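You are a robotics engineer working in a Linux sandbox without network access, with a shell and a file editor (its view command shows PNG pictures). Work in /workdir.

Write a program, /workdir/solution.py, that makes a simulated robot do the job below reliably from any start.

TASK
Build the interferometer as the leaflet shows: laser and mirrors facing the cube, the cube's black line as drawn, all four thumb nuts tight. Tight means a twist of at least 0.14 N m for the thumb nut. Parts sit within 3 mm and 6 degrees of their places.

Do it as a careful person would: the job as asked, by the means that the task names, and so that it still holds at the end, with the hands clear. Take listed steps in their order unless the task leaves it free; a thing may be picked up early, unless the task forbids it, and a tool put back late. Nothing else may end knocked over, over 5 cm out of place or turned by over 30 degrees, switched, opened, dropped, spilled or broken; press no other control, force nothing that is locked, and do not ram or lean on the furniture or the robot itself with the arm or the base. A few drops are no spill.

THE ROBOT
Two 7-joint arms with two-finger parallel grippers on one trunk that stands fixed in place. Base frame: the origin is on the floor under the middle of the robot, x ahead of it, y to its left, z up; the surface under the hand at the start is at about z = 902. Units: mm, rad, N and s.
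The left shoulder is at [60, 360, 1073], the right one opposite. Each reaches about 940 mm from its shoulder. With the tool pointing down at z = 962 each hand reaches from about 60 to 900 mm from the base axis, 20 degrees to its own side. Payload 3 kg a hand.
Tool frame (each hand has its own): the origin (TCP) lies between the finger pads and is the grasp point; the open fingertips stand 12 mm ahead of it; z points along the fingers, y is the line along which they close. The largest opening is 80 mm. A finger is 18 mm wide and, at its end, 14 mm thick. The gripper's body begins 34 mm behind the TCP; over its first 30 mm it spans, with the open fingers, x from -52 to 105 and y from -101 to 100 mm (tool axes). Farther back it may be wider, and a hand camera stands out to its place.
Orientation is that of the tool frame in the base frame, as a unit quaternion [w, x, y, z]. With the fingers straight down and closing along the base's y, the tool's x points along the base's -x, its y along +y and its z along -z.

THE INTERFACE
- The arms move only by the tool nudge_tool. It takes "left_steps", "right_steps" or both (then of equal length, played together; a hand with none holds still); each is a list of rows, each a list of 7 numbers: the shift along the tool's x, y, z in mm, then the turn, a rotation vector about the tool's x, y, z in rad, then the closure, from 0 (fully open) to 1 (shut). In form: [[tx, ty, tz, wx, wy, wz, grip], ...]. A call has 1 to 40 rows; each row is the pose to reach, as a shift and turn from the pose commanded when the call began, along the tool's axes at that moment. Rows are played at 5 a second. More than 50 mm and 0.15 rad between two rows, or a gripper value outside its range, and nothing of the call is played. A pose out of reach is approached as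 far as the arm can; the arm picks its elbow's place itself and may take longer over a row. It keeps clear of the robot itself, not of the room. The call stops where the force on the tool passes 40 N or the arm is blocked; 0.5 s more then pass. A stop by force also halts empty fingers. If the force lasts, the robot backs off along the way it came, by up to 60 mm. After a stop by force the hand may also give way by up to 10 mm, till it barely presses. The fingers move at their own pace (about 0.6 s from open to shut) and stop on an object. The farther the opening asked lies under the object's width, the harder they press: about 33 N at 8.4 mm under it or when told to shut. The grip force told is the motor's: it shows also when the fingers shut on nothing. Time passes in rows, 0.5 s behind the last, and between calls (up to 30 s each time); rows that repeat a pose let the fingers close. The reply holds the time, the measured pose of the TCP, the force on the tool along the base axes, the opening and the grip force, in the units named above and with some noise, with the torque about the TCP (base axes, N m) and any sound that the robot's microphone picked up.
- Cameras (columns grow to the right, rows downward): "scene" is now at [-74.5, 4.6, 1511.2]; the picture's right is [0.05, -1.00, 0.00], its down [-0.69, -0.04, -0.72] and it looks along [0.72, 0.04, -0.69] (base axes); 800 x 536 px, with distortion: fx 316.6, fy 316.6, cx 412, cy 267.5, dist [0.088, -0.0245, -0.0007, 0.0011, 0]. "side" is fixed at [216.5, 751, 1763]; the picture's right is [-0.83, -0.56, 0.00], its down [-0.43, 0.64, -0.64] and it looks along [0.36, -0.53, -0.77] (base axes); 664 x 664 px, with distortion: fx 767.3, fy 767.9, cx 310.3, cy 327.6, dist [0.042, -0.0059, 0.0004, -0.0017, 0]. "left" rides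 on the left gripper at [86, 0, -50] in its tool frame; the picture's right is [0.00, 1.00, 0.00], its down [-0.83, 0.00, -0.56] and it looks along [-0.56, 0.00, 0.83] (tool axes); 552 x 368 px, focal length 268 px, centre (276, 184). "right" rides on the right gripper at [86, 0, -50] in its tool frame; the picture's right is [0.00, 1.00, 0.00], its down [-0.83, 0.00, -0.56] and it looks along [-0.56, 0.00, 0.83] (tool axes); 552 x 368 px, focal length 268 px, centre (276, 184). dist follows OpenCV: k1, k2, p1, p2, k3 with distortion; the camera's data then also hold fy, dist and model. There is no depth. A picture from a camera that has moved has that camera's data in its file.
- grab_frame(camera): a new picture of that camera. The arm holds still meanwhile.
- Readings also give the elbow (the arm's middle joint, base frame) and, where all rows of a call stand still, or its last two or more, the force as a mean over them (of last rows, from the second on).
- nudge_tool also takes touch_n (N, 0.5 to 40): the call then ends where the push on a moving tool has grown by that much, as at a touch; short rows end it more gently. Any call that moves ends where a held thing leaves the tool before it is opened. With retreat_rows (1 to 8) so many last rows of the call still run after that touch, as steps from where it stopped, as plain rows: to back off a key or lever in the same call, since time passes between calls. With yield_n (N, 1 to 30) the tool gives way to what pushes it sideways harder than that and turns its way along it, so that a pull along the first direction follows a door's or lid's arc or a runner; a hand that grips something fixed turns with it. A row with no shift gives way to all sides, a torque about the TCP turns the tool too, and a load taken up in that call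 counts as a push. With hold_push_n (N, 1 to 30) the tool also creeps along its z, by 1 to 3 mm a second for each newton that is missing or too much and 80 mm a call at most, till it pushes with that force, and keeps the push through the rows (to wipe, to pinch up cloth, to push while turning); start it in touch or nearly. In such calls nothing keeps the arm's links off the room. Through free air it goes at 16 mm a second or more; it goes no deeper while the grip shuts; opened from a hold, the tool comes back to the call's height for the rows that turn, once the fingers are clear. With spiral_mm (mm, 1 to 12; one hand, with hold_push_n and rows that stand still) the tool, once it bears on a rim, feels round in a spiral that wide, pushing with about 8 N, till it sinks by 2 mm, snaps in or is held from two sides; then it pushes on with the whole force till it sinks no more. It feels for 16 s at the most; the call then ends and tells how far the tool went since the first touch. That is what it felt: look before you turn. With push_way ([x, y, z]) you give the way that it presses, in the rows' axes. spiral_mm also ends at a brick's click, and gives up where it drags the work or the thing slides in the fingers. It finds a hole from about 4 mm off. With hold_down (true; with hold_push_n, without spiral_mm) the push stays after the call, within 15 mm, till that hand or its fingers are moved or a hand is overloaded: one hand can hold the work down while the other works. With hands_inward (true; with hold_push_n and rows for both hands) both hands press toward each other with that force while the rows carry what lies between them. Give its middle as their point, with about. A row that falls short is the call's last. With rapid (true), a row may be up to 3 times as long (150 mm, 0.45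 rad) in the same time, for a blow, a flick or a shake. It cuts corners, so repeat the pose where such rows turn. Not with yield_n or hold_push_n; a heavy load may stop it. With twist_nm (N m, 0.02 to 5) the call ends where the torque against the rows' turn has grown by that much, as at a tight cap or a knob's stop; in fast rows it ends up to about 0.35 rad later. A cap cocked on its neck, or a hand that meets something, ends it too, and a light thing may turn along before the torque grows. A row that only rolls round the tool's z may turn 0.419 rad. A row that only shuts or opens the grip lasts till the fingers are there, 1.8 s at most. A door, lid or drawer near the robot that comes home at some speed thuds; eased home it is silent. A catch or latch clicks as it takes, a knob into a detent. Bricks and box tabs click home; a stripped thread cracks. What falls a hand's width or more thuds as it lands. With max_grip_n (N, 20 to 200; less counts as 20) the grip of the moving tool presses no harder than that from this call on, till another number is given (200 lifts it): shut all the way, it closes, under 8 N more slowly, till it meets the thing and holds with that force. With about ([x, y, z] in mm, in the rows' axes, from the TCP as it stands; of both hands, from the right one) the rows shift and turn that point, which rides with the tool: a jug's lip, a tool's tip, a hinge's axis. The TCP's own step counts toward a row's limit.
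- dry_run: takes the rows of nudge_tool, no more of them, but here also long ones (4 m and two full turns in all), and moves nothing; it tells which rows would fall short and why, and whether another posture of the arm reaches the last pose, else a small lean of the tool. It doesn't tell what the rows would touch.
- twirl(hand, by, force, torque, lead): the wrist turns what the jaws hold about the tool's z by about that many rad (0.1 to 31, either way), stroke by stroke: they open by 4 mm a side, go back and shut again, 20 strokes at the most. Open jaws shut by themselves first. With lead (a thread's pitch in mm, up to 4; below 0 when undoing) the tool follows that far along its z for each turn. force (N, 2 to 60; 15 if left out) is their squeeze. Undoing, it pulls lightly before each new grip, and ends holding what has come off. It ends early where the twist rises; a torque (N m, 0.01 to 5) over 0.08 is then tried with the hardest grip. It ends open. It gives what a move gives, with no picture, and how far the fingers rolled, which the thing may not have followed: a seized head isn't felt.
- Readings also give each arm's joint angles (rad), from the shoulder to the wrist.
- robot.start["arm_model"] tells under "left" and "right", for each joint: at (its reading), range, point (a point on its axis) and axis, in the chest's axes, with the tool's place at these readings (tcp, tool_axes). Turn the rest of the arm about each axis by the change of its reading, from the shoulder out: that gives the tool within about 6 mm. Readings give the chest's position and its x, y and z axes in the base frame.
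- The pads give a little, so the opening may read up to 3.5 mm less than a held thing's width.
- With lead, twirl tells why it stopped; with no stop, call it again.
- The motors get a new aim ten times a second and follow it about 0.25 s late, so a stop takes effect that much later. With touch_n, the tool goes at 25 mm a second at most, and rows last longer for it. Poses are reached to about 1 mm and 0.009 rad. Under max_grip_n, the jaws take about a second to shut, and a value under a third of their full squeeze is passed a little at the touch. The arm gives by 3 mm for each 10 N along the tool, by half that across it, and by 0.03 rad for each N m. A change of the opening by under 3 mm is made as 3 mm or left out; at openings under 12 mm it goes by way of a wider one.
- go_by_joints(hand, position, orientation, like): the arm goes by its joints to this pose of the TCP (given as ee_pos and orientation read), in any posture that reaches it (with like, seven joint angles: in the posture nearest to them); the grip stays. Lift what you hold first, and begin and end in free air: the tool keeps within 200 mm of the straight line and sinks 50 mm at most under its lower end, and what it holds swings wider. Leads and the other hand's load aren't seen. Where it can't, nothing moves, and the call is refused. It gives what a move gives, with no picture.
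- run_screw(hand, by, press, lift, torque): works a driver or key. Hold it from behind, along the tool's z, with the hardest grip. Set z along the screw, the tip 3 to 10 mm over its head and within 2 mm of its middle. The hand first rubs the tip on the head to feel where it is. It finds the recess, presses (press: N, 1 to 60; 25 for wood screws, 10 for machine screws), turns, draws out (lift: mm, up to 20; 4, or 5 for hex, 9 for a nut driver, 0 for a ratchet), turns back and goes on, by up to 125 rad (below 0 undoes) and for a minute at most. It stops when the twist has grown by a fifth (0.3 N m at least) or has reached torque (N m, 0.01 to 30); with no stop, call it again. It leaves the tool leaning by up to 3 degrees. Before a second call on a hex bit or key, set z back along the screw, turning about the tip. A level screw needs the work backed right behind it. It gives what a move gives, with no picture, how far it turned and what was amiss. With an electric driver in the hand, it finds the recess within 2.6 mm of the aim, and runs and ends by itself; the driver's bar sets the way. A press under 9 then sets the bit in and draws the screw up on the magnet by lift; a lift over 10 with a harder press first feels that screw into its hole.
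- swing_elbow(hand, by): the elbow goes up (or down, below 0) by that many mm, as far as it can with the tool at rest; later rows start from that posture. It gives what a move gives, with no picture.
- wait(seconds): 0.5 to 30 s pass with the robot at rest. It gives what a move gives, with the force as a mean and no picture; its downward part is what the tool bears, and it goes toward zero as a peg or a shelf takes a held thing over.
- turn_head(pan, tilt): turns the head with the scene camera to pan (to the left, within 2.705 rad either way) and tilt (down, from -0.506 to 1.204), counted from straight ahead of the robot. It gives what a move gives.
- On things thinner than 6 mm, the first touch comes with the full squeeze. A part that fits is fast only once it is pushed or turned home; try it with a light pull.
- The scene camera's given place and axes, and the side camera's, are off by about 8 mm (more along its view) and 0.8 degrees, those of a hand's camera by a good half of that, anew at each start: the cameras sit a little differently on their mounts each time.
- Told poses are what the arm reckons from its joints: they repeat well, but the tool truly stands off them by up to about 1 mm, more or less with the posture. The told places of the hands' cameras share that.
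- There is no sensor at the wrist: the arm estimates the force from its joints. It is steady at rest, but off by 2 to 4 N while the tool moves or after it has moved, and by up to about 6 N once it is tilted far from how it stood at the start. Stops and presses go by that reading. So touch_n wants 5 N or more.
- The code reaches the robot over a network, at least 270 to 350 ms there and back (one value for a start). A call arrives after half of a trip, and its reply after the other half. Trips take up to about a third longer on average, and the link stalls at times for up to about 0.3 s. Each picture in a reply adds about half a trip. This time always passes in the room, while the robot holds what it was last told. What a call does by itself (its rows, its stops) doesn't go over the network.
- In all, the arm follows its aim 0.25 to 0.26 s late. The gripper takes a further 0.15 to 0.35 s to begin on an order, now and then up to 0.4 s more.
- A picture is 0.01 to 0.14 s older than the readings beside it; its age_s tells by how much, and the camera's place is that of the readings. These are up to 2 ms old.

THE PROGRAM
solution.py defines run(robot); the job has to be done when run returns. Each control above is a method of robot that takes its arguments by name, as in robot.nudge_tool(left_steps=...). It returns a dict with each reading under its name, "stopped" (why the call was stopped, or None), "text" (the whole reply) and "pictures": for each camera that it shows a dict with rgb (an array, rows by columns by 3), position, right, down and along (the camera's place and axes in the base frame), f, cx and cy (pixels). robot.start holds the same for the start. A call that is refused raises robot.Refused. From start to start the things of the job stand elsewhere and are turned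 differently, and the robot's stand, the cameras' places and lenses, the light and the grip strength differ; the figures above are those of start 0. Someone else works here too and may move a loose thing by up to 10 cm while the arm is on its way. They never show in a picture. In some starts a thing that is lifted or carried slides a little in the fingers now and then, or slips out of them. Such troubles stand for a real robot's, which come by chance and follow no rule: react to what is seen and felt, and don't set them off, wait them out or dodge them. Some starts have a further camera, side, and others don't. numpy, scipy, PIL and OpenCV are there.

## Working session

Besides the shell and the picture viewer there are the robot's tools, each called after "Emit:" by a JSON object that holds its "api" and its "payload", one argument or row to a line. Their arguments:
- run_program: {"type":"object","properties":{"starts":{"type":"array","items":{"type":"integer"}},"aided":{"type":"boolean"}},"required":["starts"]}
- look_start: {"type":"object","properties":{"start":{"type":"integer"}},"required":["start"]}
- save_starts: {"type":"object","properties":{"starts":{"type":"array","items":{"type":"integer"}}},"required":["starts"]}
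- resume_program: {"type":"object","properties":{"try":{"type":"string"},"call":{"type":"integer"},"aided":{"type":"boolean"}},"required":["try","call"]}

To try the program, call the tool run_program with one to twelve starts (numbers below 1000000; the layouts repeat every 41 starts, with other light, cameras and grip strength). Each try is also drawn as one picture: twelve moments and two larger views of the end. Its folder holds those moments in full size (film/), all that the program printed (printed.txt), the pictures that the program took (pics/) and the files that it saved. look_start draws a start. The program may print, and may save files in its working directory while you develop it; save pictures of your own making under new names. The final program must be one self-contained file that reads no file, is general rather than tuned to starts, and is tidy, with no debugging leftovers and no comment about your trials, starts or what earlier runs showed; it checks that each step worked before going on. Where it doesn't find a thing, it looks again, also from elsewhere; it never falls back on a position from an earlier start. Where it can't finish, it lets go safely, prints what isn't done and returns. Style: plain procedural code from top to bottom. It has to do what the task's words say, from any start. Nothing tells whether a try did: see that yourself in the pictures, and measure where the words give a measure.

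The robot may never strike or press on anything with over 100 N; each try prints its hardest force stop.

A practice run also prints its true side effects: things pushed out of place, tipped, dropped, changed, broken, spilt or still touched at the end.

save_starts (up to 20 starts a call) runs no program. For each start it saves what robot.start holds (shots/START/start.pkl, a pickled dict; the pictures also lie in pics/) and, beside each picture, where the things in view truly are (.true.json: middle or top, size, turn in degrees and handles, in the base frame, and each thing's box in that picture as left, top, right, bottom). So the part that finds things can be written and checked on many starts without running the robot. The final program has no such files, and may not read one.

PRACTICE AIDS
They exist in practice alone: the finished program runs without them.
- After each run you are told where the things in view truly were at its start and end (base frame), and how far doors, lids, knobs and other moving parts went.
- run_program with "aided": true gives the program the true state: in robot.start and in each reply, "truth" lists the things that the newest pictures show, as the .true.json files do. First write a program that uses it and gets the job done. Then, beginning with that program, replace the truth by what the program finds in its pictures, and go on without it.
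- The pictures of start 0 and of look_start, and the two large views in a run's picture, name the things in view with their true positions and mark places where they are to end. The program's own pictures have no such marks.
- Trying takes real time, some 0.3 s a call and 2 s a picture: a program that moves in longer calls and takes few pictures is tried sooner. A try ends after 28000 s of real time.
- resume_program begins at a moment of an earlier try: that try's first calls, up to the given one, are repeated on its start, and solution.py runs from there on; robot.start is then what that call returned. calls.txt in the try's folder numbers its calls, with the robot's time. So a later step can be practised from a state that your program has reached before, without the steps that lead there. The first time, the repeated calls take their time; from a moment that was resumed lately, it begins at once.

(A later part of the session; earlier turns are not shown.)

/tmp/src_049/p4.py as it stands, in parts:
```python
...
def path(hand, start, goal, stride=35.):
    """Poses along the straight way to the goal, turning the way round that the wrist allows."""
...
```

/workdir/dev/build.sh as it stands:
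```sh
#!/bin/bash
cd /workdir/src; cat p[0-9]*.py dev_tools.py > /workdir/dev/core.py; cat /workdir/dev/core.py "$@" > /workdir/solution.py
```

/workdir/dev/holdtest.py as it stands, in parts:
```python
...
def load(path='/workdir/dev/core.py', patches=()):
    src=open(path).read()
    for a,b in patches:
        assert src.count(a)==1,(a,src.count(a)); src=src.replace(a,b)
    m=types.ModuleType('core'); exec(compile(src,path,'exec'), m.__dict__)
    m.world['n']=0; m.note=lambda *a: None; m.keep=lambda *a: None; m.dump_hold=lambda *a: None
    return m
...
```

View /workdir/runs/049_start80/film.png

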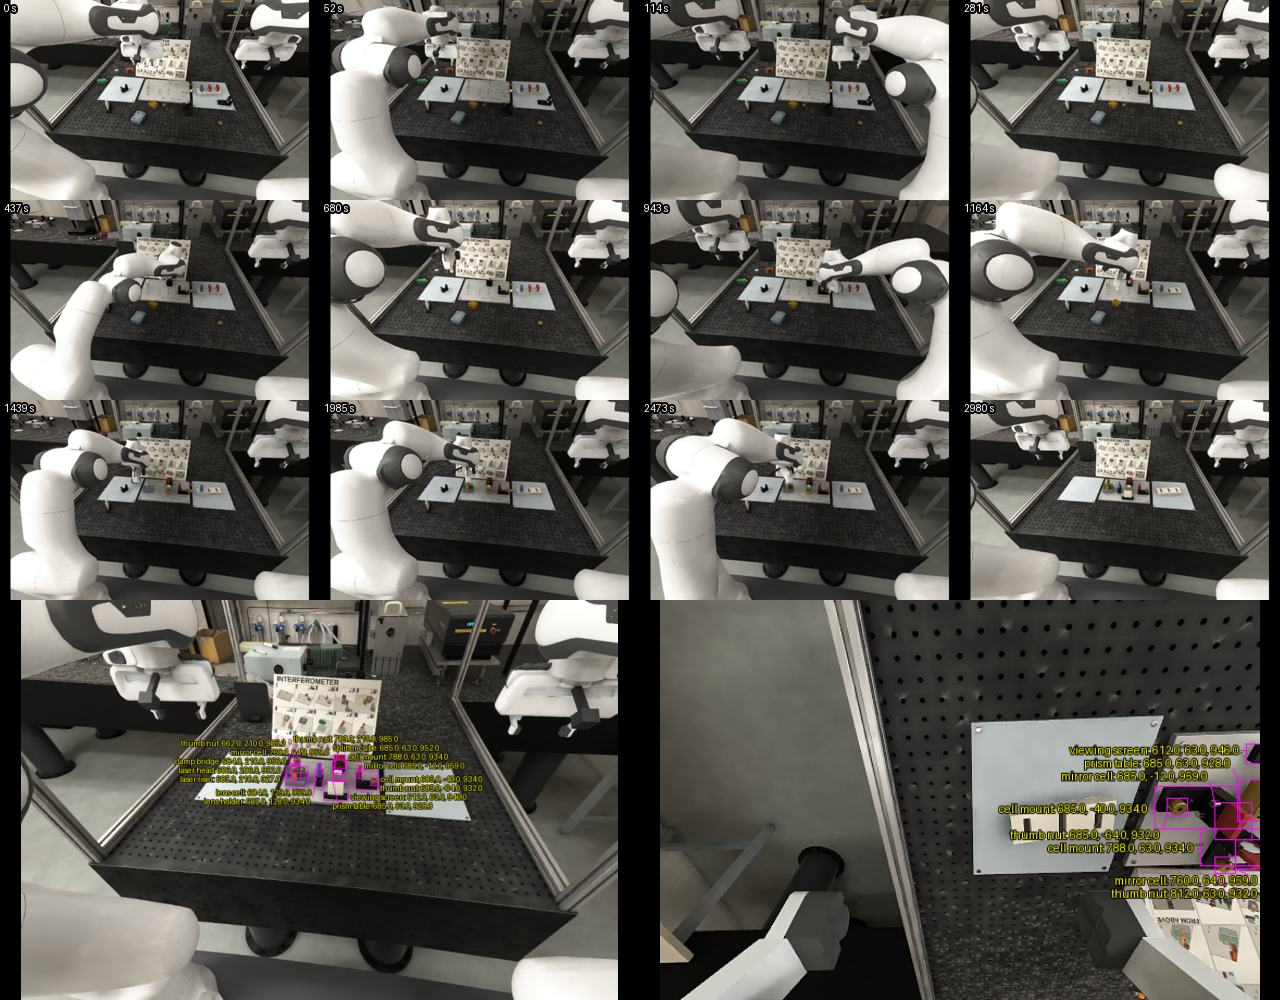

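```bash
cd /workdir; cat runs/046_start38/printed.txt | sort | uniq -c; cat runs/047_start38/printed.txt | head -3; sed -n 40,135p runs/049_start79/calls.txt | awk '{printf "%s:%s:%s ", $1,$2,substr($4,1,5)}'; echo; python3 - <<'E'
import glob,json,os,numpy as np
np.set_printoptions(precision=2,suppress=True)
d='/workdir/runs/049_start79'
grabs=[int(l.split()[0]) for l in open(d+'/calls.txt') if 'grab_frame' in l]
files=sorted((f for f in glob.glob(d+'/pics/*.json') if not os.path.basename(f).startswith('000')),key=lambda f:int(os.path.basename(f).split('_')[0]))
for g,f in list(zip(grabs,files))[18:60]:
    p=json.load(open(f)); print(g,os.path.basename(f),np.array(p['position']),np.array(p['along']))
E
```

```text
      1 The interferometer is built.
     15 Trouble: no free way for the left hand.
      1 Trouble: the prism table is not where it should be.
Trouble: the cell mount is not where it should be.
Trouble: no free way for the left hand.
Trouble: no free way for the left hand.
40:107.4:grab_ 41:110.9:nudge 42:111.3:grab_ 43:114.8:nudge 44:115.1:grab_ 45:118.2:nudge 46:118.5:grab_ 47:121.8:nudge 48:122.1:grab_ 49:155.9:nudge 50:156.3:grab_ 51:162.0:nudge 52:163.8:nudge 53:164.2:grab_ 54:168.7:nudge 55:169.0:grab_ 56:201.9:nudge 57:205.8:nudge 58:206.1:grab_ 59:211.8:nudge 60:213.7:nudge 61:214.0:grab_ 62:218.5:nudge 63:218.9:grab_ 64:253.3:nudge 65:253.7:grab_ 66:259.5:nudge 67:261.4:nudge 68:261.7:grab_ 69:266.3:nudge 70:266.7:grab_ 71:299.7:nudge 72:304.9:nudge 73:306.9:nudge 74:307.2:grab_ 75:311.3:nudge 76:311.7:grab_ 77:315.4:nudge 78:315.7:grab_ 79:334.8:nudge 80:335.2:grab_ 81:336.9:nudge 82:337.9:nudge 83:343.5:nudge 84:343.8:grab_ 85:346.0:nudge 86:346.3:grab_ 87:348.1:nudge 88:353.8:nudge 89:357.2:nudge 90:357.6:grab_ 91:359.4:nudge 92:359.7:grab_ 93:361.0:nudge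 94:362.5:nudge 95:363.9:nudge 96:365.4:nudge 97:367.0:nudge 98:384.3:nudge 99:386.3:nudge 100:387.5:nudge 101:389.8:nudge 102:390.1:grab_ 103:393.3:nudge 104:393.7:grab_ 105:395.4:nudge 106:397.0:nudge 107:398.5:nudge 108:400.7:nudge 109:402.2:nudge 110:409.1:nudge 111:426.6:nudge 112:428.3:nudge 113:429.7:nudge 114:431.4:go_by 115:433.1:go_by 116:434.9:go_by 117:436.2:nudge 118:437.2:nudge 119:439.5:go_by 120:444.5:nudge 121:446.3:nudge 122:451.3:nudge 123:452.8:nudge 124:454.7:nudge 125:456.0:nudge 126:456.3:grab_ 127:458.1:nudge 128:463.7:nudge 129:464.9:nudge 130:465.2:grab_ 131:471.0:nudge 132:472.8:nudge 133:473.2:grab_ 134:477.7:nudge 135:478.0:grab_ 
42 058_right.json [ 543.4 -393.9 1201.6] [ 0.29 -0.01 -0.96]
44 061_right.json [ 565.6 -232.7 1201.8] [ 0.29  0.04 -0.96]
46 063_right.json [ 687.8 -263.7 1183.5] [ 0.47  0.03 -0.88]
48 066_right.json [ 687.  -411.6 1182.7] [ 0.48 -0.01 -0.88]
50 069_right.json [ 383.5 -261.3 1146. ] [ 0.17 -0.35 -0.92]
53 072_right.json [ 401.3 -401.9 1145.8] [ 0.11  0.38 -0.92]
55 075_right.json [ 318.6 -341.2 1232.2] [ 0.38  0.03 -0.92]
58 079_left.json [ 681.9  563.8 1143.6] [ 0.22 -0.32 -0.92]
61 083_left.json [ 709.3  438.2 1142.9] [ 0.07  0.38 -0.92]
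63 085_left.json [ 628.   484.2 1229.9] [ 0.38  0.08 -0.92]
65 088_left.json [ 673.6  325.5 1143.1] [ 0.08 -0.38 -0.92]
68 091_left.json [ 652.3  198.4 1142.9] [ 0.2   0.34 -0.92]
70 093_left.json [ 593.   272.8 1229.8] [ 0.38 -0.06 -0.92]
74 099_right.json [ 546.   152.5 1081.2] [ 0.64  0.46 -0.62]
76 101_right.json [ 669.5   66.5 1062.9] [ 0.09  0.83 -0.54]
78 103_right.json [ 535.6  103.1 1166.6] [ 0.51  0.5  -0.7 ]
80 107_right.json [ 362.3 -325.1 1048.4] [ 0.56 -0.02 -0.83]
84 111_right.json [ 363.1 -326.1  972.9] [ 0.57 -0.02 -0.82]
86 113_right.json [ 363.1 -326.   972.9] [ 0.57 -0.02 -0.82]
90 118_right.json [ 795.7   15.  1057.6] [-0.57 -0.01 -0.82]
92 120_right.json [ 795.8   15.4 1020.9] [-0.56 -0.01 -0.83]
102 131_right.json [ 795.6   15.5 1059. ] [-0.56 -0.01 -0.83]
104 133_right.json [ 809.9   13.4 1032.9] [-0.72 -0.   -0.7 ]
126 158_right.json [ 524.4 -317.  1004.5] [ 0.48  0.77 -0.42]
130 162_right.json [ 526.6 -180.5 1146. ] [ 0.22 -0.31 -0.92]
133 165_right.json [ 564.4 -315.3 1145.1] [ 0.06  0.39 -0.92]
135 167_right.json [ 475.  -267.1 1232.7] [ 0.37  0.08 -0.93]
137 170_right.json [ 522.2 -186.7 1059.8] [ 0.47 -0.3  -0.83]
141 174_right.json [ 521.6 -186.3  997.5] [ 0.48 -0.3  -0.82]
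143 176_right.json [ 521.5 -186.5  997.5] [ 0.48 -0.3  -0.82]
147 180_right.json [ 710.9  -59.9 1080.9] [-0.01  0.57 -0.82]
149 182_right.json [ 711.9  -59.4 1043.4] [-0.01  0.57 -0.82]
159 193_right.json [ 711.8  -59.8 1067.6] [-0.01  0.57 -0.82]
161 195_right.json [ 945.1 -293.3 1058.2] [-0.43 -0.14 -0.89]
165 199_right.json [ 948.5 -295.4  982.5] [-0.46 -0.13 -0.88]
167 202_right.json [ 948.5 -295.2  982.7] [-0.46 -0.13 -0.88]
171 206_right.json [ 635.8 -142.5 1068.5] [-0.    0.47 -0.88]
173 208_right.json [ 634.7 -142.3 1029.8] [ 0.01  0.47 -0.88]
181 216_right.json [ 635.3 -142.5 1055.4] [ 0.    0.46 -0.89]
184 220_left.json [ 460.3   89.6 1036.9] [ 0.18 -0.64 -0.75]
188 224_left.json [458.1  92.7 958.5] [ 0.18 -0.67 -0.72]
190 226_left.json [458.2  92.7 958.5] [ 0.18 -0.67 -0.72]
```

```bash
cd /workdir; python3 - <<'E'
import cv2,numpy as np
d='/workdir/runs/049_start79/pics/'
fs=['107_right','113_right','120_right','131_right','133_right','158_right']
ims=[(255*(cv2.imread(d+f+'.png')/255.)**.7).astype(np.uint8) for f in fs]
cv2.imwrite('/tmp/w/m.jpg',np.vstack([np.hstack(ims[:3]),np.hstack(ims[3:])]))
E
ls runs/049_start79/pics | grep png | sed -n 42,62p | tr '\n' ' '; sed -n 1,5p runs/049_start79/calls.txt
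```

```text
118_right.png 120_right.png 131_right.png 133_right.png 158_right.png 162_right.png 165_right.png 167_right.png 170_right.png 174_right.png 176_right.png 180_right.png 182_right.png 193_right.png 195_right.png 199_right.png 202_right.png 206_right.png 208_right.png 216_right.png 220_left.png 1 3.4 s nudge_tool
2 6.4 s nudge_tool
3 6.8 s grab_frame
4 11.2 s nudge_tool
5 11.4 s grab_frame
```

View /tmp/w/m.jpg

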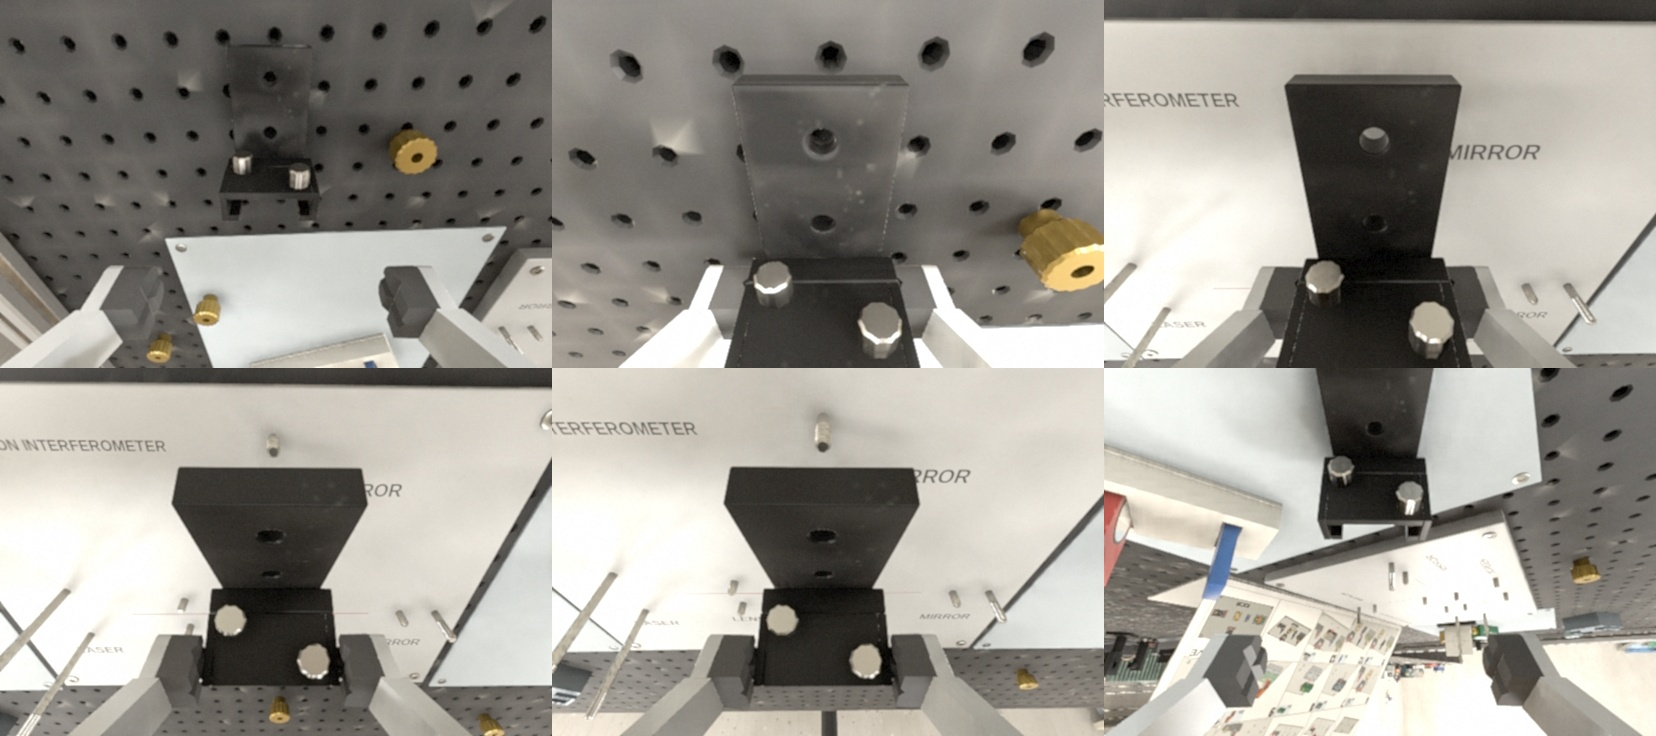

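```bash
cd /workdir; cat > /tmp/w/sheet.py <<'E'
import glob,json,os,numpy as np,cv2,sys
d='/workdir/runs/'+sys.argv[1]; a,b=int(sys.argv[2]),int(sys.argv[3]); s=float(sys.argv[4]); n=int(1700/(552*s))
grabs=[int(l.split()[0]) for l in open(d+'/calls.txt') if 'grab_frame' in l]
files=sorted((f for f in glob.glob(d+'/pics/*.png') if not os.path.basename(f).startswith('000')),key=lambda f:int(os.path.basename(f).split('_')[0]))
ims=[]
for g,f in zip(grabs,files):
    if a<=g<=b:
        im=cv2.resize((255*(cv2.imread(f)/255.)**.7).astype(np.uint8),None,fx=s,fy=s,interpolation=cv2.INTER_AREA)
        cv2.putText(im,f'{g} {os.path.basename(f)[:-4]}',(3,14),0,.45,(0,255,255),1); ims.append(im)
ims+=[ims[0]*0]*(-len(ims)%n)
cv2.imwrite('/tmp/w/m.jpg',np.vstack([np.hstack(ims[k:k+n]) for k in range(0,len(ims),n)]))
print(len(ims))
E
python3 /tmp/w/sheet.py 049_start80 560 900 .42
```

```text
70
```

View /tmp/w/m.jpg

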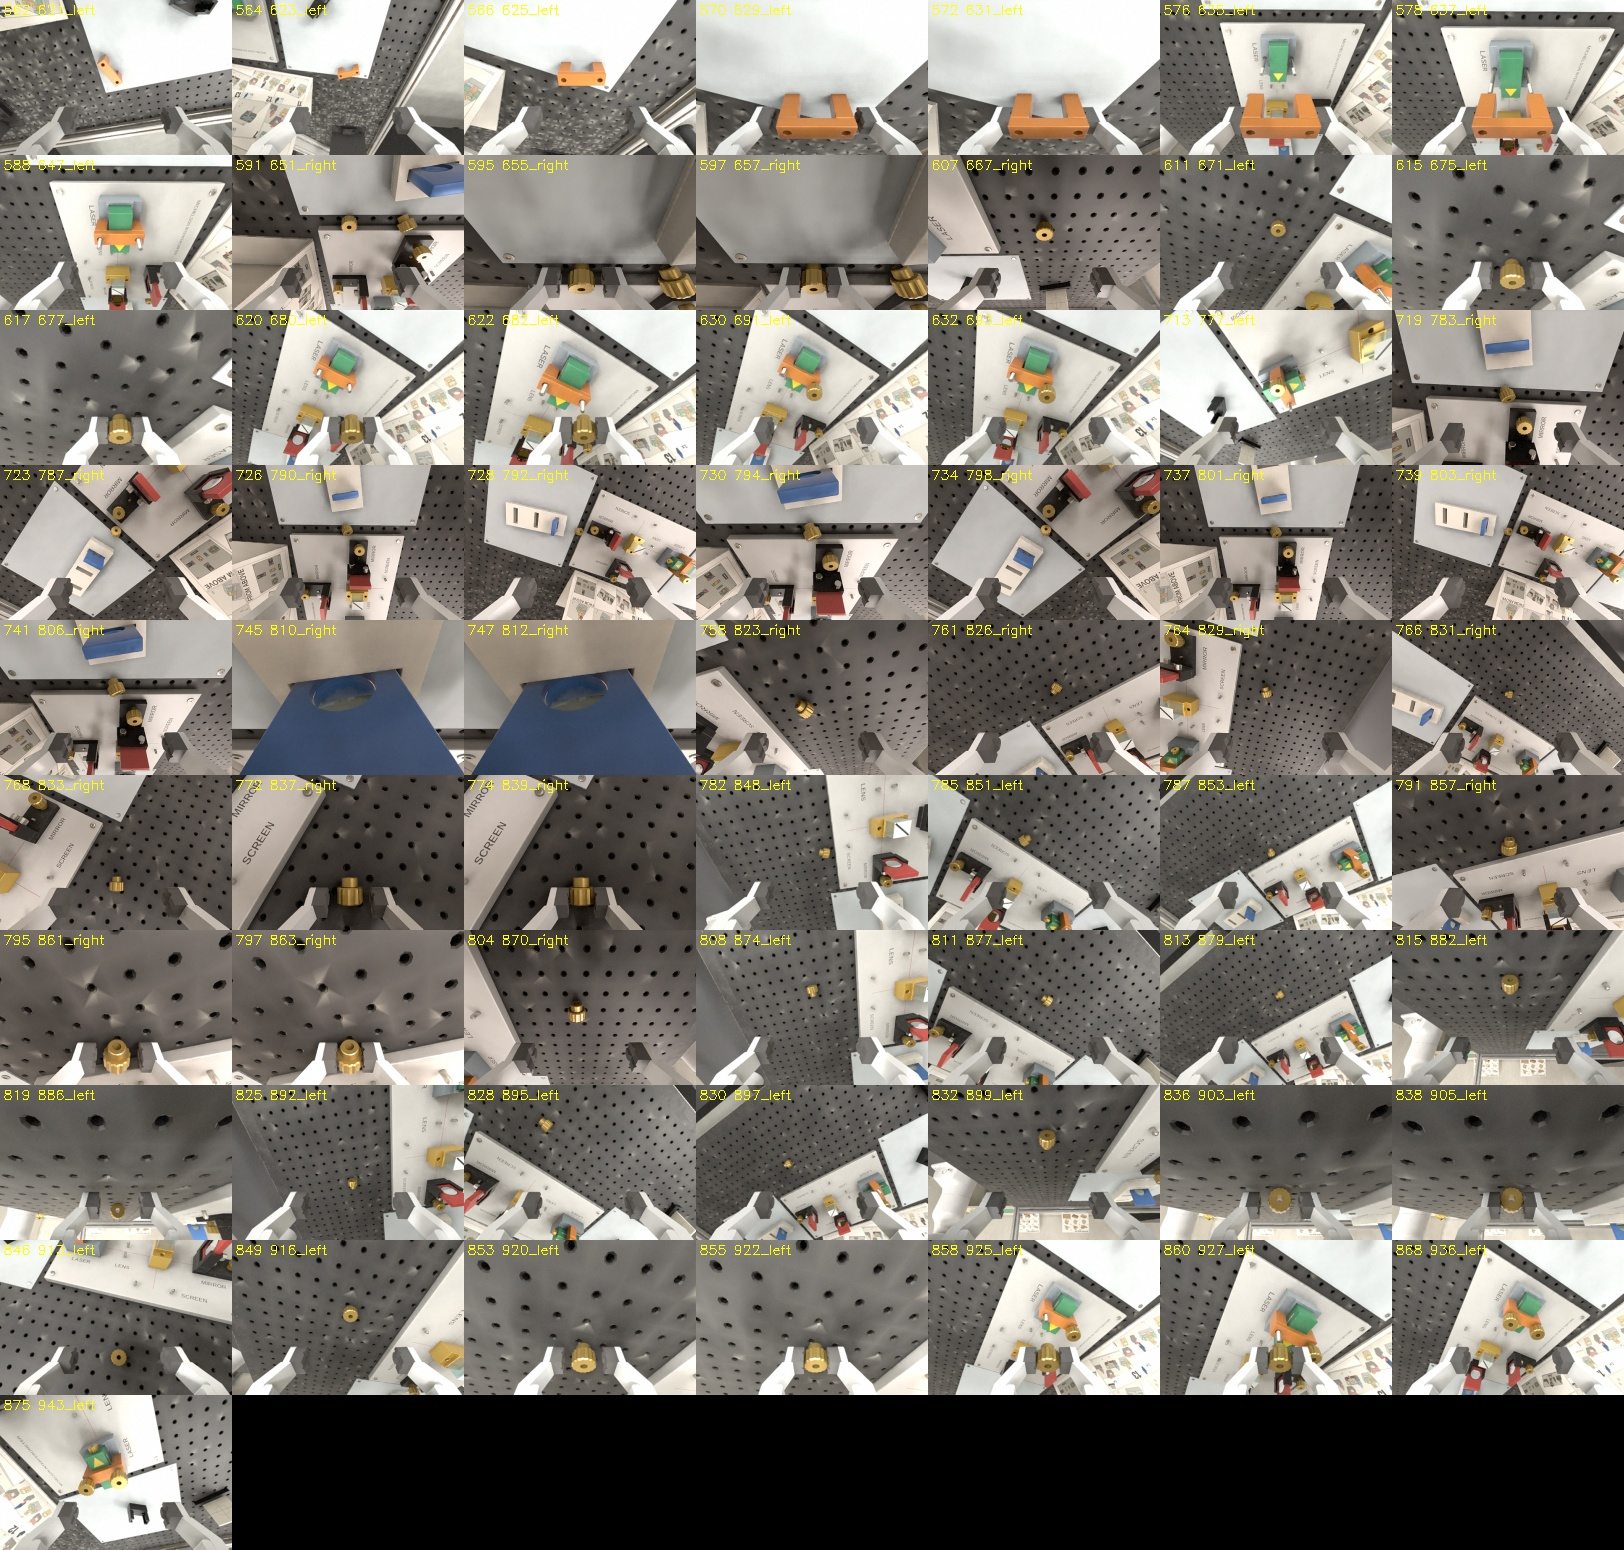

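```bash
cd /workdir; dev/build.sh; grep -c DEV solution.py
```

```text
52
```

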